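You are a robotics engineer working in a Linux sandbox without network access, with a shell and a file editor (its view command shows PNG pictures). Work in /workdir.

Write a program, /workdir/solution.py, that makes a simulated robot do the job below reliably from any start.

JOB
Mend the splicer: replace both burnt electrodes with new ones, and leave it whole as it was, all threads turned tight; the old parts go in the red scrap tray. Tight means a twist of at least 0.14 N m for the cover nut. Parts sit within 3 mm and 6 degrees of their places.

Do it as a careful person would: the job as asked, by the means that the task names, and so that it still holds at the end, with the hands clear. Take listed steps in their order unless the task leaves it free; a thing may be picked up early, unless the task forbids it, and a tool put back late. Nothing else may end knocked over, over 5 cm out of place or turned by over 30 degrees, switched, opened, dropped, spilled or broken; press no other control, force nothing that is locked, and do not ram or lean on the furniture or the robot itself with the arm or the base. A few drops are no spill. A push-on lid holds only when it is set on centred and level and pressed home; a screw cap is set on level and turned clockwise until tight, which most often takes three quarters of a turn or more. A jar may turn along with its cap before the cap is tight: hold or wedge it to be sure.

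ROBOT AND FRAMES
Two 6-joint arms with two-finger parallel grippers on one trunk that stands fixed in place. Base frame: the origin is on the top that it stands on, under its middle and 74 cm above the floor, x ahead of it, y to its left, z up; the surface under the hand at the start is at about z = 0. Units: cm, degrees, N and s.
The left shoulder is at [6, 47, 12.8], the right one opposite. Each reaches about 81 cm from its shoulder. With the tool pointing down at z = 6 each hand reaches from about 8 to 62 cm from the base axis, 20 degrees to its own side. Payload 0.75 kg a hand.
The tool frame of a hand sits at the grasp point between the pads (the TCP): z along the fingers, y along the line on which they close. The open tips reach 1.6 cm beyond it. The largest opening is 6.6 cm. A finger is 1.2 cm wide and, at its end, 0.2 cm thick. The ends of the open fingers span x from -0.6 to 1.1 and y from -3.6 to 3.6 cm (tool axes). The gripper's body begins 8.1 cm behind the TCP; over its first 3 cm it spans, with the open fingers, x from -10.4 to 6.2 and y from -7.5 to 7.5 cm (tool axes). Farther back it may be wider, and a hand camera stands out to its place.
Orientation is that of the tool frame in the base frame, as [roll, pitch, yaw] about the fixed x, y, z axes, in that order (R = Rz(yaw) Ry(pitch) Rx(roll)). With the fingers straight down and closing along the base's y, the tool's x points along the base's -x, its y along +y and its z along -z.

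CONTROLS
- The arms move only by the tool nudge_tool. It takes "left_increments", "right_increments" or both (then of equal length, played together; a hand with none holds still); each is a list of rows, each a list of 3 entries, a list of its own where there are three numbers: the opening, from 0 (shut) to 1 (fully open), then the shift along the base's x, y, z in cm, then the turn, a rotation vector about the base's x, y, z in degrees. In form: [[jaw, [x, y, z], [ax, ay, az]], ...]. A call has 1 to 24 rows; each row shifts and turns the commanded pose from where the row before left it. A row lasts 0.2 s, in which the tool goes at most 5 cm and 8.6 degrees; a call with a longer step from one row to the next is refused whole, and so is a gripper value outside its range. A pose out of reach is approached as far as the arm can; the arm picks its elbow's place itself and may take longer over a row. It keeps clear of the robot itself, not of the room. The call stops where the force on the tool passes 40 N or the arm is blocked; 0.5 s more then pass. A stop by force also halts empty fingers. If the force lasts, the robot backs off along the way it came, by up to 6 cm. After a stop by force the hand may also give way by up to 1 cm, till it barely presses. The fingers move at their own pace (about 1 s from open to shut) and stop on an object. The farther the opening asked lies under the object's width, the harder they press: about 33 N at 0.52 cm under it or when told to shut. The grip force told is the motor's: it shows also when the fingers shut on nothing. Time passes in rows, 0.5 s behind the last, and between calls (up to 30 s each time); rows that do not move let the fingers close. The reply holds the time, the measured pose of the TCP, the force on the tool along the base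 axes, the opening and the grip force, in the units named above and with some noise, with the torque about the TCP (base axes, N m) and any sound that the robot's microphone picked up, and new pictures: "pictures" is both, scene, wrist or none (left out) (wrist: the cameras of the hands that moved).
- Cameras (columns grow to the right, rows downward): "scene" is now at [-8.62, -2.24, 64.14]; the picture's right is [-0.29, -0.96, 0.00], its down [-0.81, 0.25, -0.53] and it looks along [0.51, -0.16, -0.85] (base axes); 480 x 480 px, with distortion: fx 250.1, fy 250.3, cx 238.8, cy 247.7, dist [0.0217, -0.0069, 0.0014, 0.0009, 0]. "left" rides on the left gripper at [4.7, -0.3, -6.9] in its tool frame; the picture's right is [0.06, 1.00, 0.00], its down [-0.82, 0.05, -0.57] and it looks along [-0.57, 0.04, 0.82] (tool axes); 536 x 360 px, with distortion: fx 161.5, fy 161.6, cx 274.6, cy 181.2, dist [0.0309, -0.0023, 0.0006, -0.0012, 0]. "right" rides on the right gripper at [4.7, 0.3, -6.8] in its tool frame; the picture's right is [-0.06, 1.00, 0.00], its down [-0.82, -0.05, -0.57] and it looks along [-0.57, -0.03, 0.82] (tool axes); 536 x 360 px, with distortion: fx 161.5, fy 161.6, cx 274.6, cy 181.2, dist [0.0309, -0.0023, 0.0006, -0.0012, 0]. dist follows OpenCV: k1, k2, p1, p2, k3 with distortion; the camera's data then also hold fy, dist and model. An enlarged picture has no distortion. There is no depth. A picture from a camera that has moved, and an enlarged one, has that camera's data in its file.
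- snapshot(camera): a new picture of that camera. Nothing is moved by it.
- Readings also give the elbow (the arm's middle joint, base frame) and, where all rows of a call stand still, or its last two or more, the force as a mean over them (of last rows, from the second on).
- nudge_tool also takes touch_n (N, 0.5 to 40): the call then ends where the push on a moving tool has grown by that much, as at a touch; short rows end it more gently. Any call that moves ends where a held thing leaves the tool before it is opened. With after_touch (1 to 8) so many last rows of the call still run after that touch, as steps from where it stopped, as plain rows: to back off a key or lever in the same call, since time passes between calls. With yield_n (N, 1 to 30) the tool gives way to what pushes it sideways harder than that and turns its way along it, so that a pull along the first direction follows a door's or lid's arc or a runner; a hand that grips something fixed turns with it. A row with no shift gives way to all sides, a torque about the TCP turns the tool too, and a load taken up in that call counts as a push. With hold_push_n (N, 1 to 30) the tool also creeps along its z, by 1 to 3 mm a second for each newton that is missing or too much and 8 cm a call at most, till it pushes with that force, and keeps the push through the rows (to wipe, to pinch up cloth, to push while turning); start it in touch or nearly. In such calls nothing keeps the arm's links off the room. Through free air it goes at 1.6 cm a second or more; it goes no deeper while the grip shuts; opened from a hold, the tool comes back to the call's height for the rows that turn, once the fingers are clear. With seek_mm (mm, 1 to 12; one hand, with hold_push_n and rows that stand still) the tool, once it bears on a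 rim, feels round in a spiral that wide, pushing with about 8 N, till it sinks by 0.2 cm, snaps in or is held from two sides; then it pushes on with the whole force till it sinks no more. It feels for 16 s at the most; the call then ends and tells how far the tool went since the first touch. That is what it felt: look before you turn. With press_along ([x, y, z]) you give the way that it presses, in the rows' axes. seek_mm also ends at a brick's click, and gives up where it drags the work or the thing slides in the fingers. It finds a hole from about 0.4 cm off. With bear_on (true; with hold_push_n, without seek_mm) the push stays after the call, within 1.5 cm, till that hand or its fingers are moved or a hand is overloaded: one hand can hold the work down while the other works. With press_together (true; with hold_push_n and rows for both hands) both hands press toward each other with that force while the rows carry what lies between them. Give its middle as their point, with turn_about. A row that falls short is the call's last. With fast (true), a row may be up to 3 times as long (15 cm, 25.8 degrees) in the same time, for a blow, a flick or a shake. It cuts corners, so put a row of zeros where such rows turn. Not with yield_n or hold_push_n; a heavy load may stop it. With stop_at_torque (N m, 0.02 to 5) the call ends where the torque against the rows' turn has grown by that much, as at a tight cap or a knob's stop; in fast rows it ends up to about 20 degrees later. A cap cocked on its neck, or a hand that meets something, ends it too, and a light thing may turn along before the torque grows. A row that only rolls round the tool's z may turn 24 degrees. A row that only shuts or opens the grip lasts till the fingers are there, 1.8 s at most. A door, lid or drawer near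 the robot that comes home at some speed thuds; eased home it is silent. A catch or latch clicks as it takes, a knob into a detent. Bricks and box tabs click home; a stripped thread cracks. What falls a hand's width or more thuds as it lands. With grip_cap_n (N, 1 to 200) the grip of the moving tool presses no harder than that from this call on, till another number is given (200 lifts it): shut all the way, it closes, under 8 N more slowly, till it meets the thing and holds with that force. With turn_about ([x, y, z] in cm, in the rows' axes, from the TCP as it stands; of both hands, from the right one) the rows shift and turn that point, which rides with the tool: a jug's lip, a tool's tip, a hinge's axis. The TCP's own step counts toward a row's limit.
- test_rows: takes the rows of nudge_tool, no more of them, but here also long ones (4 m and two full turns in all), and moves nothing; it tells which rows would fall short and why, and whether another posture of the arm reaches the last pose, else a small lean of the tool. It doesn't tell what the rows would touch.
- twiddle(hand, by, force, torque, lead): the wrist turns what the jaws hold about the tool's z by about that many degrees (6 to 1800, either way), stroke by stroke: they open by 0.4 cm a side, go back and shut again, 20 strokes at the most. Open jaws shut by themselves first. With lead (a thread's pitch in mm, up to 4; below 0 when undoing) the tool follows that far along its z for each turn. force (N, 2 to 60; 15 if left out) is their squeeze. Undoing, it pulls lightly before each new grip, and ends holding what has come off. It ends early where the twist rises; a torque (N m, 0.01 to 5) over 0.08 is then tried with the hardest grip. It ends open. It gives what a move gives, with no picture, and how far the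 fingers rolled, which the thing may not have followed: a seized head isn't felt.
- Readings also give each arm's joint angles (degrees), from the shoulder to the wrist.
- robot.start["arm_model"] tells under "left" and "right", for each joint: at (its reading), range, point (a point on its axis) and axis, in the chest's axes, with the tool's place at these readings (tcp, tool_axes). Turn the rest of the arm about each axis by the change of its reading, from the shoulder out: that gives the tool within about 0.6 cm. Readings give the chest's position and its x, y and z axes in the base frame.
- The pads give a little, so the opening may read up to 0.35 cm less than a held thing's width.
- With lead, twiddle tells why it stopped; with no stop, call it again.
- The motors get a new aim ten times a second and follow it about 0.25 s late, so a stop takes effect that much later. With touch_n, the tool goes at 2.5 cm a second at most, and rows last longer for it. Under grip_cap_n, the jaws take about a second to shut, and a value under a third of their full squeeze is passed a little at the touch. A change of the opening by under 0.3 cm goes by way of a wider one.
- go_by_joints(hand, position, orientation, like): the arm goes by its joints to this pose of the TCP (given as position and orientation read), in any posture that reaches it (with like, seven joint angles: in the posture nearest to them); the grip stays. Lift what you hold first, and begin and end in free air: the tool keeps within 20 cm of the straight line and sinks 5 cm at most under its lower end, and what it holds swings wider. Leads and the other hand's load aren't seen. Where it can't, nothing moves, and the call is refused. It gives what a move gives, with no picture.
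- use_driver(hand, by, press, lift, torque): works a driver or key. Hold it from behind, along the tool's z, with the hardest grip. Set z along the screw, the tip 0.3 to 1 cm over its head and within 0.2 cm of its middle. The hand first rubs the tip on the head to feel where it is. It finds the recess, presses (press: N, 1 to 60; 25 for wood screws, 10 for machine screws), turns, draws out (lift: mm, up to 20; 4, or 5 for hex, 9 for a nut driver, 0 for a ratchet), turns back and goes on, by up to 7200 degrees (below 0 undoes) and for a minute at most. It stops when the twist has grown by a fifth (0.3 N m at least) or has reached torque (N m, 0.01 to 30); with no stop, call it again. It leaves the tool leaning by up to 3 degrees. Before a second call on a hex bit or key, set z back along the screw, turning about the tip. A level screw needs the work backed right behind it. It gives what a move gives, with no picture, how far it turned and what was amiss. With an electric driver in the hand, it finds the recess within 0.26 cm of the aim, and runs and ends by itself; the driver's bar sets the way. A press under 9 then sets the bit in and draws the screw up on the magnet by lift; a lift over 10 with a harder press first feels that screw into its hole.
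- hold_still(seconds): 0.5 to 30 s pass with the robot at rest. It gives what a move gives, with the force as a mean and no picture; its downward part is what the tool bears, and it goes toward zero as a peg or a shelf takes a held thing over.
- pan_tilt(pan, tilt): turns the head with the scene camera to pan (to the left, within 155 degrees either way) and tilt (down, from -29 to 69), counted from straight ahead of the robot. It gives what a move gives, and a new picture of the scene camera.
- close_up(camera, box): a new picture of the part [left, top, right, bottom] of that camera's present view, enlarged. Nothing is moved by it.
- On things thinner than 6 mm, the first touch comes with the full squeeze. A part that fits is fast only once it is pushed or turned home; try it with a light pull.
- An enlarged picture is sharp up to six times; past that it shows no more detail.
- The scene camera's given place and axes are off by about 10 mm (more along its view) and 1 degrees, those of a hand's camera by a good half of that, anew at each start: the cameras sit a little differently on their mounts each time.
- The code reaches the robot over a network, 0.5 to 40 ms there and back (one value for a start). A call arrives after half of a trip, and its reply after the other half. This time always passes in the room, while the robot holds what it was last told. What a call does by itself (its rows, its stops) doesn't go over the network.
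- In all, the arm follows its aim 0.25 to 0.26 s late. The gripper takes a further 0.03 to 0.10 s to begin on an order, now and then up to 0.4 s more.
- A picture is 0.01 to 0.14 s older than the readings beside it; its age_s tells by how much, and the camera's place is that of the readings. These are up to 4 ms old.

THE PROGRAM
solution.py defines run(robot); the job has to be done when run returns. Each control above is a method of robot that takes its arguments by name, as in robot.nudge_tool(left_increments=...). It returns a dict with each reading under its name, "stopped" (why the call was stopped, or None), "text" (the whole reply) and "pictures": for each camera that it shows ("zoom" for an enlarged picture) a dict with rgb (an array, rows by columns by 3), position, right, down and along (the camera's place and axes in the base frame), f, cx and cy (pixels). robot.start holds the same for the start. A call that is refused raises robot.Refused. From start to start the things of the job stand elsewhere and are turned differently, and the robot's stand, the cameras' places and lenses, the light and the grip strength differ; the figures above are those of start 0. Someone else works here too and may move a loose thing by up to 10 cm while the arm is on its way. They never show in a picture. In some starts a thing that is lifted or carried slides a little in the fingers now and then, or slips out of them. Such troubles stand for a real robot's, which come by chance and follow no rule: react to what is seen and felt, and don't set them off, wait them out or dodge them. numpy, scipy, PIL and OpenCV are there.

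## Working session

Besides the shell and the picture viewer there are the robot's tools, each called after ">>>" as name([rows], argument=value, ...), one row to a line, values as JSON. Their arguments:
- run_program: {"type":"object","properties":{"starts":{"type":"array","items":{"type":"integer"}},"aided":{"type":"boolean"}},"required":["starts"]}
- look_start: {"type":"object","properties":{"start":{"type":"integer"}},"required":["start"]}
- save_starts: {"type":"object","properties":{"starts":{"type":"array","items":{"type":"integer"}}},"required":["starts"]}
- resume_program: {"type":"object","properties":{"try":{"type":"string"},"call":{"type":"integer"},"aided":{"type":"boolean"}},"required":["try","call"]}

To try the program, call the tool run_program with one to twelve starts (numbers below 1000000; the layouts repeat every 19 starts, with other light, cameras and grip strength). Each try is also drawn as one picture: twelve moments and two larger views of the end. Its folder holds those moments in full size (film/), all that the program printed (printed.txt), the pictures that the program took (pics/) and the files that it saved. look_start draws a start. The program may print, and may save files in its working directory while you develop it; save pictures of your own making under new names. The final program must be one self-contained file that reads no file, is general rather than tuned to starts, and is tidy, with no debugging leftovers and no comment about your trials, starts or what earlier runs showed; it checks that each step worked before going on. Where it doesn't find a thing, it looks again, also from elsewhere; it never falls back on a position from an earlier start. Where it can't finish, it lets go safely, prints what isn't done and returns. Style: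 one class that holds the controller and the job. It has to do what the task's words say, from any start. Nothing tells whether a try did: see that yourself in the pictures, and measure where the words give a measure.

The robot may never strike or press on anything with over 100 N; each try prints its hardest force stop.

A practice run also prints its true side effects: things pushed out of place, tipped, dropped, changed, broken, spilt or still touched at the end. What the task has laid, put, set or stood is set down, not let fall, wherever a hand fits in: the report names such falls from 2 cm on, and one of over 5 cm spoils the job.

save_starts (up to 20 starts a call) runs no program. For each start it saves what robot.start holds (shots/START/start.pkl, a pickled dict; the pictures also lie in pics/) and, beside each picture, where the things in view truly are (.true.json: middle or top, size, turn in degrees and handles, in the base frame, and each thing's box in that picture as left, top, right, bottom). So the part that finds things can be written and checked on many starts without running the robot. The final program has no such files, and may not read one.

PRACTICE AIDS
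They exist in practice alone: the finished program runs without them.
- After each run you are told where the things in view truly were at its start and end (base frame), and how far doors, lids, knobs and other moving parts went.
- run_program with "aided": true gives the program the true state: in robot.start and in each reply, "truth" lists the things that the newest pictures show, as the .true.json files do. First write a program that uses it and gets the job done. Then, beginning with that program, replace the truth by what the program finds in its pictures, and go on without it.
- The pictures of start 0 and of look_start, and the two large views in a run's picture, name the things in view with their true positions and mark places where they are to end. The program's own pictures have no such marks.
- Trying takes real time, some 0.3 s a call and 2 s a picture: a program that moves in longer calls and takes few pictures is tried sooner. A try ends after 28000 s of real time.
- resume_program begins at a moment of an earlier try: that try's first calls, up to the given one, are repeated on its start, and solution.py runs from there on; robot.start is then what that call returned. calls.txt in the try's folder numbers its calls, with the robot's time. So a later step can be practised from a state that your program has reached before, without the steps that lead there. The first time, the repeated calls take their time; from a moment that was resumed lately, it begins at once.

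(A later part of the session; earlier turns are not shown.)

```bash
cd /workdir && wc -l src/*.py && cat build.sh && cat src/z_dev.py && cat ed.py
```

```text
   472 src/a_vision.py
   230 src/b_things.py
   133 src/c_arm.py
  1007 src/d_job.py
   159 src/z_dev.py
  2001 total
#!/bin/bash
# build.sh final | build.sh dev [LAST] [RESUME]
cd /workdir; cat src/[a-d]_*.py > solution.py
if [ "$1" = dev ]; then cat src/z_dev.py >> solution.py; printf "LAST = %s\nRESUME = '%s'\n" "${2:-None}" "$3" >> solution.py; fi
python3 -m py_compile solution.py && wc -l solution.py


# ================================================================ DEV ONLY
import pickle as _pk, time as _tm, traceback as _tb, os as _os
np.set_printoptions(precision=2, suppress=True, linewidth=220)
_LOG = None
_S = NS(calls=0, views=0, t=0.0, t0=_tm.time(), depth=0, job=None, truth=None, reply=None, truths=[], drop=False, dropped=None, rng=None, lost=[])
def _six(T): return np.r_[T[:3, 3], Rot.from_matrix(T[:3, :3]).as_rotvec(degrees=True)]
def log(*a):
    global _LOG
    if _LOG is None: _LOG = open('log.txt', 'w')
    print('%4d %4.0f %4.0f %s' % (_S.calls, _S.t, _tm.time() - _S.t0, ' ' * _S.depth), *a, file=_LOG, flush=True)
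class _Robot:
    def __init__(s, r): s.r = r; s.start = r.start; s.Refused = r.Refused
    def __getattr__(s, n):
        def call(**k):
            try: reply = getattr(s.r, n)(**k)
            except s.r.Refused as e: _S.calls += 1; log('REFUSED', n, e); raise
            _S.calls += 1; _S.t = reply.get('t', _S.t)
            if 'left_position' in reply: _S.reply = reply
            if reply.get('stopped'): log('STOP', reply['stopped'][:150])
            for key in reply:
                if 'heard' in key and reply[key]: log('SOUND', key, reply[key])
            if n == 'test_rows' and 'short' in reply['text']: log('test_rows', reply['text'][:150])
            if reply.get('truth'): _S.truth = reply['truth']; _S.truths.append(reply['truth'])
            return reply
        return call
def _short(x):
    if isinstance(x, NS):
        if hasattr(x, 'name'): return x.name
        if hasattr(x, 'grasp'): return 'way(%s cost %.1f grasp %s to %s %s)' % (x.arm.name, x.cost, _six(x.grasp.T @ pose(TIPS, DOWN)).round(1), _short(x.carrier), _six(x.place).round())
        if hasattr(x, 'held'): return 'g%.1f' % x.width
        if hasattr(x, 'rgb'): return 'v%d' % getattr(x, 'n', -1)
        if hasattr(x, 'quality'): return 'q %.2f d %.1f %s' % (x.quality, x.doubt, _six(x.T))
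    if isinstance(x, np.ndarray): return str(_six(x @ pose(TIPS, DOWN)) if x.shape == (4, 4) else x if x.size < 8 else x.shape)
    if isinstance(x, (float, np.floating)): return '%.2f' % x
    if isinstance(x, list): return '[%d]' % len(x) if not x or not isinstance(x[0], np.ndarray) else ' '.join(str(p.round(1)) for p in x)
    if isinstance(x, tuple) and x and isinstance(x[0], list): return ' | '.join(_short(y) for y in x)
    if callable(x): return ''
    return str(x)
def _wrap(name, enter):
    f = getattr(SplicerRepair, name)
    def g(self, *a, **k):
        text = name + ' ' + ' '.join(_short(x) for x in a); c = _S.calls
        if enter: log('>', text); _S.depth += 1
        try: r = f(self, *a, **k)
        except Setback as e:
            _S.setbacks = getattr(_S, 'setbacks', 0) + (not getattr(e, 'told', 0))
            if _S.setbacks > MAXSET: log('SETBACK in', text, ':', e); raise SystemError('too many setbacks')
            if not getattr(e, 'told', 0): log('SETBACK in', text, ':', e); DROP or print('SB', _S.calls, str(e)[:70]); e.told = 1
            raise
        finally: _S.depth -= enter
        extra = ''
        if name in ('track', 'find') and a[1].T is not None: extra = 'on %s %s' % (_short(a[1].on), _six(a[1].T))
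        if name in ('settle', 'lower'): extra = 'calls %d err %s' % (_S.calls - c, apply(a[1], TIPS) - apply(a[0].T, TIPS))
        if name in ('shut', 'roll'): extra = 'w %.2f tw %.2f q5 %.1f lag %.2f z %.2f' % (a[0].width, a[0].twist, np.degrees(a[0].q[5]), np.degrees(a[0].aim - a[0].q)[5], a[0].T[2, 3])
        if name in ('level', 'calibrate_lean'): extra = 'lean %s' % np.degrees(a[0].lean)
        if name == 'check_hold': extra = 'held %s' % _six(inv(a[2].T) @ pose(TIPS, DOWN))
        if name == 'calibrate_eye': extra = str(a[0].eye[:3, 3])
        if name == 'follow':
            if len(a[1]) == 1 and a[0].jaw == 0 and VERBOSE: log('   follow1 z %.2f' % a[0].T[2, 3])
            return r
        if not enter or r is not None or extra: log('<' if enter else '-', name if enter else text, '=', _short(r), extra)
        return r
    setattr(SplicerRepair, name, g)
VERBOSE = False; MAXSET = 15; DROP = 0
for _n in 'leads retrieve move pick put seat slide_in screw_on press_home set_down find search survey recover unscrew tighten calibrate_lean orient sight_deck'.split(): _wrap(_n, 1)
for _n in 'plan travel settle lower shut check_hold comes_off roll track level calibrate_eye follow'.split(): _wrap(_n, 0)
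_send = SplicerRepair.send
def _send2(self, arm, aims, **k):
    before = arm.aim.copy(), arm.q.copy()
    try: return _send(self, arm, aims, **k)
    finally:
        with open('sends.pkl', 'ab') as f: _pk.dump((_S.calls, arm.name, before[0], before[1], np.array(aims), arm.q.copy(), arm.jaw, arm.width, _S.reply[arm.name + '_ft_force'], _S.reply[arm.name + '_torque'], _S.reply[arm.name + '_joint angles']), f)
SplicerRepair.send = _send2
_look, _match = SplicerRepair.look, SplicerRepair.match
def _look2(self, arm, *a, **k):
    _S.truth = None; v = _look(self, arm, *a, **k); _S.views += 1; v.n = _S.views
    d = dict(vars(v)); d['jpg'] = cv2.imencode('.jpg', d.pop('rgb').astype(np.uint8)[..., ::-1], [1, 95])[1]
    d['truth'] = _S.truth; d['state'] = {t.name: (t.on and t.on.name, t.T, where(t)) for t in self.known()}
    d['arm'] = arm and (arm.name, arm.T, arm.width)
    _os.makedirs('v', exist_ok=True); _pk.dump(NS(**d), open('v/%03d.pkl' % v.n, 'wb')); return v
def _match2(self, view, item, prior, spread, loose=None):
    r = _match(self, view, item, prior, spread, loose)
    if spread[3] not in (12, 6): log('  match', _short(view), item.name, spread, _short(r), 'shift', gap(prior, r.T)[:3])
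    if r.quality > .45 or spread[3] not in (12, 6):
      with open('v/fits.pkl', 'ab') as f: _pk.dump((view.n, item.name, prior, spread, loose and loose.name, r.T, r.quality), f)
    return r
SplicerRepair.look, SplicerRepair.match = _look2, _match2
_KIND = {'nut': 'cover nut', 'cover': 'electrode cover', 'burnt electrode': 'burnt electrode', 'new electrode': 'new electrode', 'bridge': 'mirror bridge', 'hood': 'wind hood'}
def _centre(item): return apply(where(item), (item.corners.min(0) + item.corners.max(0)) / 2)
def _true(job, item):
    kind = [v for k, v in _KIND.items() if item.name.endswith(k)][0]
    twins = [_centre(o) for o in job.known() if o is not item and o.name.endswith(kind.split()[-1]) and o.cue.colour == item.cue.colour]
    for truth in _S.truths[::-1]:
        mine = [t for t in truth if t['name'] == kind and 'centre' in t]
        far = lambda t: min([np.linalg.norm(t['centre'] - c) for c in twins] + [99])
        if len(mine) > len(twins) or mine and max(map(far, mine)) > 2: return max(mine, key=far)
_go, _search, _chart = SplicerRepair.go, SplicerRepair.recover, SplicerRepair.glance
def _chart2(self, item):
    d = _chart(self, item); log('chart v%d' % _S.views); _pk.dump(NS(**{k: v for k, v in vars(d).items() if k != 'table'}), open('v/chart%03d.pk' % _S.views, 'wb')); return d
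def _go2(self, arm, goal):
    item = self.load_of(arm)
    if not (item and _S.drop): return _go(self, arm, goal)
    _S.drop = False; path = self.route(arm, goal)
    if path is None: raise Setback('no way')
    if _S.rng.random() > .15: self.follow(arm, path[1:_S.rng.integers(1, len(path)) + 1])
    log('DROP', item.name, 'from', _centre(item))
    self.open(arm, min(arm.width + 1.5, 6.6)); self.line(arm, backed(arm.T, 1.0)); self.open(arm, 0.0); self.robot.hold_still(seconds=2)
    _S.dropped = item; _S.truths = []
    raise Setback('dev drop')
def _search2(self, item):
    if item.seat is None or not _S.dropped or item.on in self.arms and item.on.width >= EMPTY: return _search(self, item)
    try: _search(self, item); fail = None
    except Setback as e: fail = e
    t = _true(self, item); err = np.linalg.norm(_centre(item) - t['centre']) if t else -1
    log('VERDICT', item.name, 'NONE' if fail else 'WRONG' if err > 1.8 else 'ok', 'err %.1f' % err, _centre(item), 'tilt %.0f' % angle(where(item)[:3, 2], (0, 0, 1)), 'true', t and (t['centre'], t['tilt'], t['yaw']))
    if t and t['centre'][2] > -1 and (fail or err > 1.8):
        c = np.array(t['centre']); arm = self.peer(c + [0, 0, 1]); view = self.look(arm, c, 2.0 if arm else 6.0)
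        place = np.r_[c[:2], max(c[2] - item.cue.patch[2] / 2, 10) if c[2] > 9 else 0]
        best = max((self.match(view, item, p, (0.8, 0.6, 14.0, 12.0) if c[2] > 9 else (1.0, .3, .8, 12.0)) for p in self.guesses(item, item.cue, place)), key=evidence)
        item.on = self.carrier_at(item, best.T[:3, 3]); item.T = inv(where(item.on)) @ best.T
        log('GUIDED v%d' % view.n, _short(best), _centre(item), 'tilt %.0f' % angle(where(item)[:3, 2], (0, 0, 1)))
    elif fail: raise SystemError('lost')
SplicerRepair.go, SplicerRepair.recover, SplicerRepair.glance = _go2, _search2, _chart2
def run(robot):
    _S.rng = np.random.default_rng(int(abs(robot.start['pictures']['scene']['rgb'].sum())) if 'scene' in robot.start.get('pictures', {}) else 1)
    r = _Robot(robot)
    if RESUME:
        job = SplicerRepair.__new__(SplicerRepair); state, first = _pk.load(open(RESUME, 'rb'))
        _S.reply = state['reply']; _S.calls = int(RESUME[:-4].split('_')[-1])
        fresh = SplicerRepair.__new__(SplicerRepair); fresh.synchronise = lambda arm: None
        fresh.__init__(NS(Refused=robot.Refused, start=_pk.load(open('/workdir/shots/0/start.pkl', 'rb'))))
        for old, new in zip(state['things'], fresh.things): vars(old).update({k: v for k, v in vars(new).items() if k not in ('T', 'on', 'seat')})
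        vars(job).update({k: v for k, v in vars(fresh).items() if k != 'synchronise'})
        vars(job).update(state); job.robot = r; job.absorb(robot.start if 'left_position' in robot.start else state['reply'])
    else: job = SplicerRepair(r); first = 0
    steps = job.steps()[:LAST]
    def step(k, name, f):
        def g():
            log('=====', k, name)
            if k: _pk.dump(({**{a: b for a, b in vars(job).items() if a not in ('robot', 'steps', 'troubles')}, 'reply': {a: b for a, b in _S.reply.items() if a != 'pictures'}}, k), open('state%02d_%d.pkl' % (k, _S.calls), 'wb'))
            _S.setbacks = 0; _S.dropped = None; _S.drop = k not in (0, 2) and _S.rng.random() < DROP and _tm.time() - _S.t0 < 4500
            if not DROP: return f()
            if any(name.endswith(x) or x.endswith('cover') and k > 13 and k < 17 for x in _S.lost): return log('SKIPPED')
            try: f(); _S.dropped and (log('RECOVERED', name), print('recovered', k))
            except (Setback, SystemError) as e:
                log('GIVEUP', name, e); print('GIVEUP', k, e); _S.lost.append(name.split(' the ')[-1]); _S.setbacks = 0
                item = [t for t in job.things if name.endswith(t.name)]
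                if not item or job.seated(item[0]) and k < 10: raise SystemError('cannot go on')
                for arm in job.arms:
                    if job.load_of(arm): job.load_of(arm).T = None; job.load_of(arm).on = None
                    job.open(arm, 4.0 if arm.width < 3.5 else 6.6)
                    if not at_home(arm) and reachable(solve(arm, backed(arm.T, HOVER))): job.line(arm, backed(arm.T, HOVER))
        return name, g
    job.steps = lambda: [step(k, *s) for k, s in enumerate(steps)][first:]
    try: job.run()
    except Exception: log(_tb.format_exc()); print(_tb.format_exc()[-600:])
    log('END', {t.name: (t.on and t.on.name, _six(where(t)).round(1).tolist()) for t in job.known()})
def sub(p,a,b,n=1):
    s=open(p).read(); assert s.count(a)>=1,(p,a); assert n==0 or s.count(a)==n,(p,a,s.count(a)); open(p,'w').write(s.replace(a,b))
V,B,C,D,Z=['/workdir/src/'+x for x in ('a_vision.py','b_things.py','c_arm.py','d_job.py','z_dev.py')]
```

```bash
cd /workdir && cat src/a_vision.py
```

```text
"""Mends a fusion splicer: takes it apart, swaps its two electrodes and puts it together again.

Every thing is a set of convex solids whose edges are fitted to the pictures. The head camera finds the things,
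the hand cameras guide each grip and each fit. Lengths are in cm; poses are 4 x 4 matrices.
"""
from contextlib import suppress
from functools import partial
from itertools import permutations, product
from types import SimpleNamespace as NS

import cv2
import numpy as np
from scipy.spatial import ConvexHull
from scipy.spatial.transform import Rotation as Rot


# ---------------------------------------------------------------- poses and solids

def pose(p=(0, 0, 0), R=np.eye(3)):
    p, R = np.asarray(p, float), np.asarray(R, float)
    T = np.zeros(np.broadcast_shapes(p.shape[:-1], R.shape[:-2]) + (4, 4))
    T[..., :3, :3], T[..., :3, 3], T[..., 3, 3] = R, p, 1
    return T


def turn(vector):
    vector = np.asarray(vector, float)
    return Rot.from_rotvec(vector.reshape(-1, 3)).as_matrix().reshape(vector.shape + (3,))


def about(axis, radians):
    return turn(np.multiply.outer(radians, np.eye(3)[axis]))


def at(x=0.0, y=0.0, z=0.0, yaw=0.0):
    """A level pose; the yaw is in degrees."""
    return pose(np.stack(np.broadcast_arrays(x, y, z), -1), about(2, np.radians(yaw)))


def heading(T):
    return np.degrees(np.arctan2(T[..., 1, 0], T[..., 0, 0]))


def levelled(T, z=None):
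    return at(T[0, 3], T[1, 3], T[2, 3] if z is None else z, heading(T))


def angle(A, B):
    """The angle in degrees between two directions."""
    return float(np.degrees(np.arccos(np.clip(np.dot(A, B), -1, 1))))


def inv(T):
    return np.linalg.inv(T)


def apply(T, P):
    return np.asarray(P, float) @ T[:3, :3].T + T[:3, 3]


def gap(A, B):
    """The shift and the turn that lead from pose A to pose B, along the base axes."""
    return np.r_[B[:3, 3] - A[:3, 3], Rot.from_matrix(B[:3, :3] @ A[:3, :3].T).as_rotvec()]


def apart(A, B):
    return float(np.hypot(*(A[:2, 3] - B[:2, 3])))


def shifted(A, B):
    """Whether two poses differ by more than a camera's error."""
    return apart(A, B) > 2.5 or np.degrees(np.linalg.norm(gap(A, B)[3:])) > 14


def sketch(T):
    """A key that poses share if they are much alike."""
    return tuple((T[:3] * [5, 5, 5, 0.5]).round().flat)


def spaced(points, least):
    """The points, without those that lie nearer than this to an earlier one."""
    kept = []
    for point in points:
        if all(np.linalg.norm((point - other)[:3]) > least for other in kept):
            kept.append(point)
    return kept


def blend(A, B, part):
    d = np.multiply.outer(part, gap(A, B))
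    return pose(A[:3, 3] + d[..., :3], turn(d[..., 3:]) @ A[:3, :3])


def moved(T, pivot, delta):
    """T shifted by delta[:3] and turned by delta[3:] about the pivot, all in its own axes."""
    R = turn(delta[3:])
    return T @ pose(delta[:3] + pivot - R @ pivot, R)


def solid(points, colour=(0, 0, 0), weight=1.0, shade=0.55):
    """A convex body: its corners, its face planes, its edges, how much these count in a fit, and the share of its
    colour that upright faces show."""
    points = np.array(points, float)
    hull = ConvexHull(points)
    planes, face = [], []
    for equation in hull.equations:
        same = [k for k, plane in enumerate(planes) if np.abs(plane - equation).max() < 1e-4]
        face.append(same[0] if same else len(planes))
        if not same:
            planes.append(equation)
    edges = {tuple(sorted(np.delete(corners, k))) + tuple(sorted((face[t], face[n])))
             for t, corners in enumerate(hull.simplices) for k, n in enumerate(hull.neighbors[t])
             if face[t] != face[n]}
    return NS(points=points, planes=np.array(planes), edges=np.array(sorted(edges)),
              colour=np.array(colour, float), weight=weight, shade=shade)


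def box(x, y, z, colour=(0, 0, 0), weight=1.0):
    """A box between two bounds along each axis; a single number stands for both its signs."""
    x, y, z = ((-bounds, bounds) if np.isscalar(bounds) else bounds for bounds in (x, y, z))
    return solid([(a, b, c) for a in x for b in y for c in z], colour, weight)


def lathe(x, y, rings, colour=(0, 0, 0), weight=1.0, sides=8, shade=0.55):
    angles = np.arange(sides) * 2 * np.pi / sides
    return solid([(x + r * np.cos(a), y + r * np.sin(a), z) for r, z in rings for a in angles], colour, weight, shade)


def placed(model, T):
    return [NS(**{**vars(s), 'points': apply(T, s.points), 'planes': s.planes @ inv(T)}) for s in model]


def wireframe(model, spacing):
    """Points along all edges of a model."""
    ends = np.vstack([s.points[s.edges[:, :2]] for s in model])
    points = np.vstack([np.linspace(a, b, int(np.linalg.norm(b - a) / spacing) + 2) for a, b in ends])
    return np.unique(points.round(2), axis=0)


def distance(points, solids):
    """For each point a lower bound of its distance from the solids; below zero inside one."""
    nearest = np.full(points.shape[:-1], 99.0, np.float32)
    flat = points.reshape(-1, 3).T.astype(np.float32)
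    for s in solids:
        planes = s.planes.astype(np.float32)
        nearest = np.minimum(nearest, (planes[:, :3] @ flat + planes[:, 3:]).max(0).reshape(nearest.shape))
    return nearest


# ---------------------------------------------------------------- fitting a model to a picture

def features(rgb):
    """Log brightness and two hues that do not depend on the brightness."""
    r, g, b = np.moveaxis(np.asarray(rgb, np.float32), -1, 0)
    total = r + g + b + 45
    return np.stack([np.log(total), 3 * (r - g) / total, 3 * ((r + g) / 2 - b) / total], -1)


def make_view(picture):
    rgb = np.ascontiguousarray(picture['rgb']).astype(np.float32)
    axes = Rot.from_matrix(np.c_[picture['right'], picture['down'], picture['along']]).as_matrix()
    return NS(rgb=rgb, f=float(picture['f']), c=np.array([picture['cx'], picture['cy']], float),
              size=np.array(rgb.shape[1::-1]), T=pose(picture['position'], axes), fingers=[])


def project(view, P):
    """Pixels of points in the camera's frame."""
    return view.c + view.f * P[..., :2] / np.maximum(P[..., 2:], 0.1)


def pixels(view, P):
    """Pixels of points in the base frame."""
    return project(view, apply(inv(view.T), P))


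def rays(view, uv):
    uv = np.asarray(uv, float)
    return np.concatenate([(uv - view.c) / view.f, np.ones(uv.shape[:-1] + (1,))], -1)


def sample(image, uv, border=cv2.BORDER_REPLICATE):
    uv = np.ascontiguousarray(uv, np.float32)
    return cv2.remap(image, uv[..., 0], uv[..., 1], cv2.INTER_LINEAR, borderMode=border)


def cast(scene, directions, backdrop=(0, 0, 0)):
    """Where rays from the camera meet (model, pose) pairs: the depth, the body, its colour, and how it looks there.
    The z axis of each model points up."""
    bodies = [(s, T) for model, T in scene for s in model]
    depth = np.full(len(directions), np.inf)
    index = np.full(len(directions), -1)
    light = np.ones(len(directions))
    for k, (s, T) in enumerate(bodies):
        normals = s.planes[:, :3] @ T[:3, :3].T
        rate = normals @ directions.T
        t = (normals @ T[:3, 3] - s.planes[:, 3])[:, None] / np.where(np.abs(rate) < 1e-9, 1e-9, rate)
        entering = np.where(rate < 0, t, -np.inf)
        near, far = entering.max(0), np.where(rate >= 0, t, np.inf).min(0)
        hit = (near < far) & (near > 0) & (near < depth)
        depth[hit], index[hit] = near[hit], k
        light[hit] = s.shade + (1 - s.shade) * s.planes[entering[:, hit].argmax(0), 2].clip(0)
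    colours = np.array([s.colour for s, _ in bodies] + [backdrop], float)[index]
    return depth, index, colours, features(colours * light[:, None])


def in_sight(eye, points, solids):
    """For each point whether the solids leave it in sight of the eye."""
    return cast([(solids, pose(-eye))], points - eye)[0] > 1


def landing(eye, point, lift, solids):
    """Where a thing stands, on the solids or the table, if its middle is this high and in line with the point."""
    heights = np.arange(16, -0.1, -0.2)
    feet = eye + np.outer((heights + lift - eye[2]) / (point - eye)[2], point - eye) - [0, 0, lift]
    return feet[np.argmax((distance(feet, solids) < 0) | (heights < 0.1))]


def outline(view, model, T, others, backdrop, spacing=5.0):
    """Points on the model's visible edges, with the change of colour expected across each; None if too few."""
    eye = inv(T)[:3, 3]
    ends, owner = [], []
    for k, s in enumerate(model):
        front = s.planes[:, :3] @ eye + s.planes[:, 3] > 0
        a, b = s.edges[:, 2], s.edges[:, 3]
        sharp = (s.planes[a, :3] * s.planes[b, :3]).sum(1) < 0.6
        shown = s.edges[((front[a] != front[b]) | (front[a] & sharp)) & (s.weight > 0), :2]
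        ends.append(s.points[shown])
        owner += [k] * len(shown)
    ends = np.vstack(ends)
    seen = apply(T, ends)
    tangent = np.diff(project(view, seen), axis=1)[:, 0]
    length = np.linalg.norm(tangent, axis=1)
    count = np.where(seen[..., 2].min(1) > 0.5, np.clip(np.round(length / spacing), length > 2, 120), 0).astype(int)
    edge = np.repeat(np.arange(len(ends)), count)
    along = (np.arange(len(edge)) - (np.cumsum(count) - count)[edge] + 0.5) / count[edge]
    P = ends[edge, 0] + along[:, None] * (ends[edge, 1] - ends[edge, 0])
    uv = project(view, apply(T, P))
    inside = ((uv > 4) & (uv < view.size - 5)).all(1)
    P, uv, edge = P[inside], uv[inside], edge[inside]
    normal, owner = tangent[edge, ::-1] * [1, -1] / length[edge, None], np.array(owner, int)[edge]
    probes = uv + np.array([-2.2, -0.6, 0.6, 2.2])[:, None, None] * normal
    depth, index, colours, shaded = (x.reshape(4, len(P), *x.shape[1:]) for x in cast(
        [(model, T)] + others, rays(view, probes).reshape(-1, 3), backdrop))
    change = shaded[2] - shaded[1]
    trust = np.where(np.linalg.norm(change[:, 1:], axis=1) > 0.4, 0.3, 1.0)
    change[:, 0] *= trust
    strength = np.linalg.norm(change, axis=1)
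    plain = np.maximum(np.abs(shaded[0] - shaded[1]).max(1), np.abs(shaded[3] - shaded[2]).max(1)) < 0.25
    keep = (depth[1:3] > apply(T, P)[:, 2] - 0.25).all(0) & (index[1:3] == owner).any(0) & plain & (strength > 0.2)
    if keep.sum() < 12:
        return None
    weight = np.array([s.weight for s in model])[owner] * np.where((colours[1] == colours[2]).all(1), 0.35, 1.0)
    direction = change / np.maximum(strength, 1e-6)[:, None]
    direction[:, 0] *= trust
    return NS(P=P[keep], normal=normal[keep], direction=direction[keep], strength=strength[keep], weight=weight[keep])


def agreement(edges, change):
    """How well measured changes of colour (one row for each edge point) match the expected ones."""
    got = (change * edges.direction[:, None]).sum(-1) / np.minimum(edges.strength, 1.0)[:, None]
    return np.clip(2.2 * got, -0.3, 1.0)


def find_steps(view, edges, uv, reach):
    """Along each edge normal: the places of colour steps and how well each matches."""
    offsets = np.arange(-reach - 3, reach + 3.01, 0.5)
    line = uv[:, None] + offsets[None, :, None] * edges.normal[:, None]
    side = edges.normal[:, None, ::-1] * [1, -1]
    profile = sum(sample(view.rgb, line + k * side) for k in (-1.5, -0.5, 0.5, 1.5)) / 4
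    slope = np.linalg.norm(profile[:, 4:] + profile[:, 3:-1] - profile[:, 1:-3] - profile[:, :-4], axis=2)
    left, mid, right = slope[:, 3:-5], slope[:, 4:-4], slope[:, 5:-3]
    feat = features(profile)
    match = agreement(edges, feat[:, 11:-1] - feat[:, 1:-11])
    match = np.where((mid >= left) & (mid > right) & (match > 0.2), match, 0)
    shift = 0.25 * (left - right) / np.minimum(left - 2 * mid + right, -1e-6)
    return offsets[6:-6] + np.clip(shift, -0.25, 0.25), match


def refine(view, edges, T, prior, pivot, sigma, reach):
    """Robust least squares of the edge points onto the colour steps, under a prior on the pose."""
    uv = project(view, apply(T, edges.P))
    places, match = find_steps(view, edges, uv, reach)
    rows = np.arange(len(uv))
    for width in np.geomspace(max(reach / 2, 1.0), 0.8, 6):
        Q = apply(T, edges.P)
        now = ((project(view, Q) - uv) * edges.normal).sum(1)
        best = (match / (1 + ((places - now[:, None]) / width) ** 2)).argmax(1)
        error = places[rows, best] - now
        w = edges.weight * match[rows, best] / (1 + (error / width) ** 2) ** 2 / (2 * width ** 2)
        pull = np.c_[edges.normal, -(edges.normal * Q[:, :2]).sum(1) / Q[:, 2]] * (view.f / Q[:, 2:]) @ T[:3, :3]
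        J = np.c_[pull, np.cross(edges.P - pivot, pull)]
        D = inv(prior) @ T
        off = np.r_[apply(D, pivot) - pivot, Rot.from_matrix(D[:3, :3]).as_rotvec()]
        step = np.linalg.solve((J.T * w) @ J + np.diag(sigma ** -2), (J.T * w) @ error - off / sigma ** 2)
        T = moved(T, pivot, step)
    good = (match[rows, best] > 0) & (np.abs(error) < 1.3)
    support = edges.weight @ good
    return NS(T=T, support=support, quality=support / edges.weight.sum(), doubt=((off / sigma) ** 2).sum())


def search(view, edges, T, pivot, sigma):
    """A few poses around T at which the edge points meet the expected colours best."""
    rng = np.random.default_rng(0)
    pick = rng.permutation(len(edges.P))[:220]
    few = NS(**{key: value[pick] for key, value in vars(edges).items()})
    per_cm = view.f / apply(T, few.P)[:, 2].mean()
    centres, scale = np.zeros((1, 6)), 1.0
    for _ in range(3):
        blur = float(np.clip(0.25 * scale * per_cm * sigma[:3].max(), 1.2, 5.0))
        feat = features(cv2.GaussianBlur(view.rgb, (0, 0), 0.6 * blur))
        deltas = centres[rng.integers(len(centres), size=1200)] + 1.3 * scale * sigma * rng.normal(size=(1200, 6))
        deltas[:len(centres)] = centres
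        P = ((few.P - pivot) @ turn(deltas[:, 3:]).swapaxes(1, 2)).swapaxes(0, 1) + pivot + deltas[:, :3]
        uv = project(view, apply(T, P))
        step = (1 + blur) * few.normal[:, None]
        score = few.weight @ agreement(few, sample(feat, uv + step) - sample(feat, uv - step)) / few.weight.sum()
        score -= 0.004 * ((deltas / sigma) ** 2).sum(1)
        centres, scale = deltas[np.argsort(-score)[:12]], 0.4 * scale
    return [moved(T, pivot, delta) for delta in centres[[0, 4, 9]]]


def fit(view, model, prior, spread, pivot, others, backdrop):
    """The model's pose near the prior, how many of its edge points the picture confirms, and what share of them.

    The others are solids in the base frame. The spread is that of the prior: across and up (cm), tilt and yaw
    (degrees).
    """
    across, up, tilt, yaw = spread
    sigma = np.r_[across, across, up, np.radians([tilt, tilt, yaw])]
    turned, into_camera = pose(R=prior[:3, :3]), inv(view.T)
    model, pivot = placed(model, turned), apply(turned, pivot)
    start, others = into_camera @ pose(prior[:3, 3]), [(others, into_camera)]
    unseen = NS(T=prior, support=0.0, quality=0.0, doubt=0.0)
    edges = outline(view, model, start, others, backdrop)
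    if edges is None:
        return unseen
    starts = [start] + search(view, edges, start, pivot, sigma)
    result = max((refine(view, edges, T, start, pivot, sigma, 6) for T in starts), key=merit)
    for reach in (5, 3):
        edges = outline(view, model, result.T, others, backdrop, 4.0)
        if edges is None:
            return unseen
        result = refine(view, edges, result.T, start, pivot, sigma, reach)
    result.T = view.T @ result.T @ turned
    return result


def novelty(view, model, T, others, backdrop):
    """How much more of a model's silhouette than of its surroundings is unlike what the picture would show without
    the model; from -1 to 1."""
    into_camera, uv = inv(view.T), pixels(view, apply(T, np.vstack([s.points for s in model])))
    ticks = np.linspace(-0.4, 1.4, 40)
    grid = (uv.min(0) + np.ptp(uv, axis=0) * np.stack(np.meshgrid(ticks, ticks), -1)).clip(0, view.size - 1)
    directions = rays(view, grid).reshape(-1, 3)
    depth, _, _, expected = cast([(others, into_camera)], directions, backdrop)
    own, _, colours, _ = cast([(model, into_camera @ T)], directions)
    covered = (own < depth) & (colours != backdrop).any(1)
    change = features(sample(view.rgb, grid)).reshape(-1, 3) - expected
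    change[:, 0] -= np.median(change[~covered, 0])
    unlike = np.linalg.norm(change, axis=1) > 0.45
    return unlike[covered].sum() / max(covered.sum(), 120) - unlike[~covered].mean()


def unevenness(view, T):
    """How much fine pattern the picture shows on a small level patch round this pose."""
    ticks = np.linspace(-0.46, 0.46, 13)
    patch = apply(T, np.stack(np.broadcast_arrays(ticks[:, None], ticks, 0.0), -1))
    light = features(sample(cv2.GaussianBlur(view.rgb, (0, 0), 1.0), pixels(view, patch)))[..., 0]
    return (light - cv2.GaussianBlur(light, (0, 0), 2)).std()


def merit(result):
    return result.quality - 0.004 * result.doubt


def evidence(result):
    """The merit of a fit among others that show more or less of a thing."""
    return merit(result) + 0.25 * np.log(1 + result.support)


# ---------------------------------------------------------------- finding things by their colour

def chart(view, image, centre, half, step):
    """A one-channel image of the view, redrawn on a level square round the centre; and its cells' places."""
    ticks = np.arange(-half, half + step / 2, step)
    places = np.stack(np.broadcast_arrays(ticks[:, None], ticks, 0.0), -1) + centre
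    return sample(image.astype(np.float32), pixels(view, places), cv2.BORDER_CONSTANT), places


def mat_mask(view):
    _, red, yellow = np.moveaxis(features(cv2.GaussianBlur(view.rgb, (0, 0), 0.7)), -1, 0)
    return (red < -0.3) & (red > -1.15) & (np.abs(yellow) < 0.45)


def likeness(view, colour):
    """For each pixel how like the colour it is: by hue, and for a grey or white also by brightness."""
    feat, wanted = features(view.rgb), features(colour)
    like = np.exp(-((feat[..., 1:] - wanted[1:]) ** 2).sum(-1) / 0.18)
    return like if np.abs(wanted[1:]).max() > 0.2 else like * view.rgb.min(-1) / 255


def peaks(score, size, least):
    """The indices of the cells that pass the least score and top all others within the size; the highest first."""
    rows, columns = np.nonzero((score == cv2.dilate(score, np.ones((int(size) | 1,) * 2))) & (score > least))
    order = np.argsort(-score[rows, columns])
    return rows[order], columns[order]


def blobs(view, cue, centre, half):
    """The places round the centre that stand out as patches of the cue's colour and size, the clearest first."""
    step = min(cue.size / 6, 0.5)
    like, places = chart(view, likeness(view, cue.colour), centre, half + cue.size, step)
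    size = cue.size / step
    score = cv2.GaussianBlur(like, (0, 0), size / 3) - cv2.GaussianBlur(like, (0, 0), size / 1.2)
    places = places[peaks(score, size, 0.01)]
    return places[np.linalg.norm(places - centre, axis=-1) < half]


def differences(before, after):
    """For each cell of two charts of features how far they differ, beyond what a slight shift would explain."""
    after = after - np.median(after - before, axis=(0, 1)).astype(np.float32)
    near = np.ones((3, 3))
    beyond = [np.maximum(A - cv2.dilate(B, near), cv2.erode(B, near) - A) for A, B in permutations((before, after))]
    return np.linalg.norm(np.max(beyond, axis=0).clip(0), axis=-1)


def changes(before, after):
    """Points in line with the patches in which two pictures from one place differ, the clearest first."""
    change = differences(*(features(cv2.GaussianBlur(view.rgb, (0, 0), 0.7)) for view in (before, after)))
    change = cv2.GaussianBlur((change / 0.4).clip(0, 1) ** 2, (0, 0), 2)
    count, labels, _, middles = cv2.connectedComponentsWithStats(np.uint8(change > 0.1))
    order = sorted(range(1, count), key=lambda label: -change[labels == label].max())
    return apply(after.T, rays(after, middles[order]))


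def hull_of(mask):
    corners = cv2.convexHull(cv2.findNonZero(cv2.erode(np.uint8(mask), np.ones((3, 3)))))
    return cv2.fillConvexPoly(np.zeros(mask.shape, np.uint8), corners, 1) > 0


def paper_mask(view, table):
    """For each pixel 1 on white paper and -1 on the mat; a grey counts for paper only within the table's outline."""
    mat = mat_mask(view)
    light = view.rgb @ [1.6, 0.4, -1.0] / np.median(view.rgb[mat][:, 1])
    inside = cv2.fillConvexPoly(np.zeros(mat.shape, np.uint8), cv2.convexHull(np.int32(pixels(view, table))), 1)
    grey = np.where(inside, 0.3, -0.4) * np.interp(light, [0.5, 0.7], [0, 1])
    return np.where(mat, -1, grey + (1 - grey) * np.interp(light, [1.0, 1.3], [0, 1]))


def silhouette_fit(view, model, weights, places):
    """The level pose near one of the places at which the model's silhouette covers most of the weights."""
    small = cv2.resize(weights.astype(np.float32), None, fx=0.5, fy=0.5, interpolation=cv2.INTER_AREA)

    def covered(x):
        mask = np.zeros(small.shape, np.uint8)
        for s in model:
            uv = pixels(view, apply(at(x[0], x[1], 0, x[2]), s.points)) / 2
            cv2.fillConvexPoly(mask, cv2.convexHull(np.int32(8 * np.clip(uv, -2000, 2000))), 1, shift=3)
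        return float(small[mask > 0].sum())

    def climb(x):
        score = covered(x)
        for size in (4, 2, 1, 0.5):
            for step in np.tile(np.vstack([np.eye(3), -np.eye(3)]) * [size, size, 3 * size], (3, 1)):
                while (better := covered(x + step)) > score:
                    x, score = x + step, better
        return score, tuple(x)

    rough = sorted((np.r_[place[:2], yaw] for place in places for yaw in range(0, 360, 30)), key=covered)
    _, (x, y, yaw) = max(climb(x) for x in rough[-12:])
    return at(x, y, 0, yaw)
```

```bash
cd /workdir && cat src/b_things.py
```

```text
# ---------------------------------------------------------------- the things

MAT, GREY, DARK, PLATE, BLACK = (65, 160, 115), (160, 163, 165), (62, 62, 64), (88, 88, 88), (30, 32, 30)
BLUE, BRASS, GREEN, ORANGE, RED = (55, 90, 210), (235, 190, 50), (20, 160, 50), (235, 140, 55), (200, 45, 45)
WHITE, CREAM, STEEL, BROWN, SOOT = (245, 245, 240), (190, 190, 180), (185, 185, 185), (170, 105, 70), (50, 35, 30)
DECK_HEIGHT = 10.0
THREAD_PITCH, THREAD_LENGTH = 0.1, 0.5
DOWN = np.diag([-1.0, 1.0, -1.0])
TIPS = np.array([0.3, 0.0, 1.6])
LEANS = (-42, 35)


def tips(x, y, z, yaw, lean=0.0):
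    """The tool's pose with the middle between its finger tips at this place; it leans about its closing line."""
    return at(x, y, z, yaw) @ pose(R=about(1, np.radians(lean)) @ DOWN) @ pose(-TIPS)


def fingers(width):
    """Both fingers in the tool's frame, each as its end and its root."""
    end = np.array([(0.8, 0, 1.6), (0.8, 0.153, 1.6), (-0.2, 0, 1.6), (-0.2, 0.153, 1.6)])
    root = np.array([(1.75, 0.508, -3.4), (1.75, 2.43, -3.4), (-2.03, 0.508, -3.4), (-2.03, 2.43, -3.4)])
    cut = end + 0.4 * (root - end)
    return [solid((corners + [0, width / 2, 0]) * [1, side, 1], BLACK, weight)
            for side in (-1, 1) for corners, weight in ((np.r_[end, cut], 1), (np.r_[cut, root], 0))]


def thing(name, model, colour, size, patch, turns, bulk=None, **more):
    """A thing whose pose T is given in the frame of what it is on (None for the table).

    It is found by a patch of this colour and size, and looks the same when turned by turns degrees. The hand keeps
    clear of its bulk. Its rests are the ways in which it can lie, the upright one first.
    """
    corners = np.vstack([s.points for s in model])
    bulk = bulk or [solid(corners)]
    return NS(name=name, model=model, bulk=bulk, corners=corners, turns=turns, T=None, on=None,
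              radius=max(np.hypot(*s.points[:, :2].T).max() for s in bulk),
              cue=NS(colour=colour, size=size, patch=np.array(patch, float)),
              **{'rests': [np.eye(3)], 'seat': None, 'lying': model, **more})


def where(item):
    """The pose of a thing or a hand in the base frame; the table's frame is the base frame."""
    return np.eye(4) if item is None else where(item.on) @ item.T


def looks(item, T):
    """The solids that a picture shows of a thing at this pose."""
    return item.lying if abs(T[2, 2]) < 0.7 else item.model


def foot(item, T):
    """The place under a thing's patch, if the thing stands at this pose."""
    return apply(T, item.cue.patch * [1, 1, 0])


def make_splicer():
    """The body, with its origin in the middle of the deck, the guide pins at -x and the studs at +x."""
    model = [box(7, 7, (-DECK_HEIGHT, 0), GREY, 0), box(4.9, 4.5, (0, 0.02), PLATE)]
    for s in (-1, 1):
        model += [box((s * 2.27, s * 4.6), 0.9, (0, 0.8), BLUE), box((s * 0.4, s * 1.7), 0.42, (0, 0.55), WHITE),
                  box((s * 5.25, s * 5.6), 5.2, (0, 0.47), DARK), box(5.6, (s * 4.85, s * 5.2), (0, 0.47), DARK),
                  lathe(1.8, s * 2.7, [(0.3, 0), (0.3, 2.0), (0.2, 2.22)], STEEL, 0),
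                  lathe(-1.8, s * 2.7, [(0.25, 0), (0.25, 2.4), (0.15, 2.6)], STEEL, 0)]
        for a in (-1, 1):
            model += [box((a * 0.7, a * 0.9), (s * 1.6, s * 3.8), (0, 0.3), BRASS),
                      box(0.9, (s * 2.7 + a * 0.9, s * 2.7 + a * 1.1), (0, 0.3), BRASS),
                      lathe(s * 6.6, a * 6.6, [(0.85, -DECK_HEIGHT), (0.85, -0.6)], ORANGE, 0)]
    bulk = [box(7.5, 7.5, (-DECK_HEIGHT, 0.8)), box(2.1, 3, (0, 2.6))]
    return thing('splicer', model, BLUE, 11.0, (0, 0, 0.8), 180, bulk)


def make_tray():
    rim = [(a * x, b * y) for a in (-1, 1) for b in (-1, 1) for x, y in ((6, 3.6), (5.74, 4.24), (5.1, 4.5))]
    model = [solid([(x, y, z) for x, y in rim for z in (0, 2.2)], RED)]
    walls = [box(*sides, (0, 2.4)) for s in (-1, 1) for sides in (((s * 5.4, s * 9), 8), (9, (s * 3.9, s * 8)))]
    return thing('scrap tray', model, RED, 10.0, (0, 0, 1.5), 180, [box(6, 4.5, (0, 2.6))], floor=0.4, walls=walls)


def make_holder():
    return thing('electrode holder', [box(4, 3.6, (0, 0.6), CREAM)], WHITE, 7.5, (0, 0, 0.6), 180, floor=0.6)


def make_leaflet():
    """A leaning board on two props and a foot."""
    board = [(x, y + thick, z) for x in (-21, 21) for y, z in ((-9.65, 0), (3.6, 26.5)) for thick in (0, 0.3)]
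    props = [(x, y, z) for x in (-12.7, 12.7) for y, z in ((-9.3, 0), (9.0, 0), (2.5, 23.0))]
    model = [solid(board, WHITE), solid(props, WHITE), box(21, 9.65, (0, 0.3), WHITE)]
    return thing('leaflet', model, WHITE, 30.0, (0, 0, 13), 360, model)


def make_stand(arms):
    """The mast of the robot's head, and the foot plates of that and of the arms."""
    root, plate = lathe(0, 0, [(3.6, 0), (3.6, 0.01)]).points, [lathe(0, 0, [(10.4, 0), (10.4, 1.2)])]
    return [solid(np.vstack([root, root + [-24, 0, 55]])), lathe(0, 0, [(5.8, 0), (5.8, 2.5)]),
            *(s for arm in arms for s in placed(plate, at(*arm.shoulder[:2], yaw=22.5)))]


def grasp(T, width, opening, held=None, cost=0.0, slack=0.2):
    """The tool's pose in a part's frame: T as the fingers come with this opening, and held once they have shut on
    this width, give or take the slack. The surest grasps cost nothing."""
    return NS(T=T, held=T if held is None else held, width=width, opening=opening, cost=cost, slack=slack)


def part(name, model, colour, size, patch, turns, seat, entry, grasps, holds, tipped, squeeze=200, **more):
    """A part of the splicer. Its seat is given in the splicer's frame; it meets its guides when it is entry above
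    that. Holds are the places where the fingers can take it however it lies, each as a point, the axis along which
    they close and the width. Tipped lists the axes and angles by which it may have fallen over."""
    return thing(name, model, colour, size, patch, turns, seat=seat, entry=entry, grasps=grasps, holds=holds,
                 rests=[np.eye(3)] + [about(axis, np.radians(by)) for axis, by in tipped], squeeze=squeeze, **more)


def make_hood():
    model = [box(5.2, 4.8, (0, 4.5), (85, 85, 85), 0.5), box(2.52, 0.7, (4.5, 5.75), ORANGE)]
    return part('wind hood', model, ORANGE, 2.6, (0, 0, 5.75), 180, at(), 0.6,
                [grasp(tips(0, 0, 4.68, yaw), 1.4, 3.4) for yaw in (0, 180)], [((0, 0, 5.0), 1, 1.4)], [], bulk=model)


def make_bridge():
    model = [box((-2.5, -1.1), 3.6, (0, 0.95), GREEN), box((-1.1, 0.58), 0.7, (0.2, 0.95), GREEN)]
    return part('mirror bridge', model, GREEN, 3.0, (-1.4, 0, 0.95), 360, at(z=1.7), 0.9,
                [grasp(tips(-0.96, 0, 0.18, yaw), 3.08, 4.2) for yaw in (90, -90)],
                [((-0.96, 0, 0.45), 0, 3.08), ((-0.3, 0, 0.55), 1, 1.4), ((-1.1, 0, 0.47), 2, 0.95)],
                [(1, 180), (1, -90)])


def make_nut(name, side):
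    """A knurled head on a neck. It mirrors the room, so that it is bright only where it faces up; when it lies on its
    side, its flat faces show the mat."""
    model = [lathe(0, 0, [(r, low), (r, high)], (level,) * 3, weight, 16, 0.3) for r, low, high, level, weight in (
        (1.07, 1.78, 1.8, 200, 1.0), (1.07, 0.8, 1.78, 199, 0.3), (0.75, 0, 0.8, 230, 0.3))]
    lying = [lathe(0, 0, [(r, low), (r, high)], colour, 1.0, 16, shade) for r, low, high, colour, shade in (
        (1.07, 0.8, 1.78, STEEL, 0.5), (0.45, 0.3, 0.78, STEEL, 0.5), (0.75, 0.02, 0.28, STEEL, 0.5),
        (1.02, 0.78, 1.8, MAT, 0.9), (0.7, 0, 0.3, MAT, 0.9))]
    grasps = [grasp(at(yaw=yaw) @ tips(-TIPS[0], 0, 0.72, 0), 2.13, 3.3) for yaw in range(0, 360, 90)]
    return part(name, model, WHITE, 2.0, (0, 0, 1.8), 0, at(1.8, side * 2.7, 1.7), 0.55, grasps,
                [((0, 0, 1.2), 1, 2.13), ((0, 0, 0.9), 2, 1.8)], [(1, 180), (1, 90), (1, -67), (1, -90)],
                bulk=[lathe(0, 0, [(1.15, 0), (1.15, 1.8)])], lying=lying)


def make_cover(name, side):
    model = [box((s * 0.97, s * 2.68), 1.1, (0, 1.7), BRASS) for s in (-1, 1)] + [box(0.97, 1.1, (1.3, 1.7), BRASS)]
    holds = [((x, 0, 0.85), *across) for x in (-1.8, 1.8) for across in ((1, 2.2), (2, 1.7))]
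    holds.append(((0, 0, 0.85), 0, 5.31))
    return part(name, model, BRASS, 3.2, (0, 0, 1.7), 180, at(0, side * 2.7, 0, 90 - 90 * side), 2.6,
                [grasp(tips(0, 0, 0.4, yaw), 5.31, 6.6) for yaw in (90, -90)], holds, [(0, 90), (0, 180), (0, -90)])


def make_electrode(name, side, block, needle):
    """A block with a needle toward its -y. In the splicer the fingers can only take it lengthwise, above the needle."""
    point = [(r * np.cos(a), y, 0.62 + r * np.sin(a))
             for a in np.arange(6) * np.pi / 3 for r, y in ((0.09, -0.8), (0.09, -2.05), (0.04, -2.4))]
    model = [box(0.6, 0.8, (0, 1.2), block), solid(point, needle)]
    grasps = [grasp(tips(0, 0, 0.85, yaw, lean), 1.6, 2.3, cost=(lean / 11) ** 2)
              for yaw in (0, 180) for lean in (0, -25, 25, -40)]
    return part(name, model, block, 1.5, (0, 0, 1.2), 360, at(0, side * 2.7, 0, 90 - 90 * side), 0.6, grasps,
                [((0, 0, 0.6), axis, width) for axis, width in enumerate((1.2, 1.6, 1.2))], [(0, -90)], 20,
                bulk=model)


def fits_in(item, held):
    """Whether a part that is held so can go into the splicer: that takes one of its usual grasps."""
    return any(angle(usual.T[:3, 2], held[:3, 2]) < 6 and (angle(usual.T[:3, 1], held[:3, 1]) < 8 or not item.turns)
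               for usual in item.grasps)


def standing(item, R):
    """The pose in which a thing, turned by R, stands on the ground at the origin."""
    return pose((0, 0, -(item.corners @ R[2]).min()), R)


def grounded(item, T, eye):
    """A pose slid along the line of sight from the eye, till the thing stands upright on the table."""
    sight, stance = T[:3, 3] - eye, standing(item, levelled(T)[:3, :3])
    return pose(eye + sight * (stance[2, 3] - eye[2]) / sight[2], stance[:3, :3])


def steadied(item, T):
    """A pose with its slight tilt taken out, if it is that near to one of the thing's rests."""
    up = min((rest[2] for rest in item.rests), key=lambda up: angle(up, T[2, :3]))
    if angle(up, T[2, :3]) > 5:
        return T
    return pose(T[:3, 3], turn(np.cross(T[:3, :3] @ up, [0, 0, 1])) @ T[:3, :3])


def upright(T):
    return angle(T[:3, 2], (0, 0, 1)) < 6


def stances(item, held):
    """The poses in which a hand that holds a part so can set it down, each with a cost that grows with how far from
    upright the part comes to rest, and with how far it must tip to get there. The last resort is just as it hangs."""
    yield 60, standing(item, DOWN @ held[:3, :3].T)
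    for rest in item.rests:
        across, closing, along = (rest @ held[:3, :3])[2]
        lean = np.degrees(np.arctan2(across, -along))
        excess = lean - np.clip(lean, *LEANS)
        if abs(closing) < 0.4 and abs(excess) < 25:
            R = rest @ turn(-np.radians(excess) * held[:3, 1])
            yield angle(rest[2], (0, 0, 1)) / 4 + abs(excess) / 8, standing(item, R)


def makeshifts(item, around):
    """Grasps for a loose part, however it lies; they keep the fingers clear of the part itself, of the solids around
    it and of the ground."""
    T, found = where(item), []
    own, ground = placed(item.model, T), apply(T, item.corners)[:, 2].min() if not around else 0.0
    points = wireframe(own + around, 0.3)
    points = points[np.linalg.norm(points - T[:3, 3], axis=1) < item.radius + 5]
    for middle, axis, width in item.holds:
        if abs(T[2, axis]) > 0.5:
            continue
        down = T[2, axis] * T[:3, axis] - [0, 0, 1]
        down /= np.linalg.norm(down)
        for askew, clear in product((0, -15, 15, -30, 30) if item.radius < 2.5 else (0,), (0.8, 1.5)):
            opening = min(width + clear + abs(askew) / 30, FULL_OPENING)
            jaws = fingers(opening) + fingers(width + 0.5)
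            jaw_points = wireframe(jaws, 0.5)
            for closing, lean, depth in product((T[:3, axis], -T[:3, axis]), (LEANS[0], -24, -12, 0, 12, 24, LEANS[1]),
                                                (0.3, 0.0, -0.3)):
                R = np.c_[np.cross(closing, down), closing, down] @ about(1, np.radians(lean))
                held, come = (pose(apply(T, middle) + depth * down, turn(np.radians(by) * down) @ R) @ pose(-TIPS)
                              for by in (0, askew))
                ends = apply(come, jaw_points)
                room = min(distance(apply(inv(come), points), jaws[:4] if askew else jaws).min(),
                           distance(np.vstack([ends, apply(come, HAND)]), around).min(), ends[:, 2].min() - ground)
                if room > 0.08:
                    cost = 1 + abs(askew) / 8 + abs(lean) / 12 + 3 * (0.3 - depth) + 15 * max(0.4 - room, 0)
                    found.append(grasp(inv(T) @ come, width, opening, inv(T) @ held, cost, 0.55))
    return found
```

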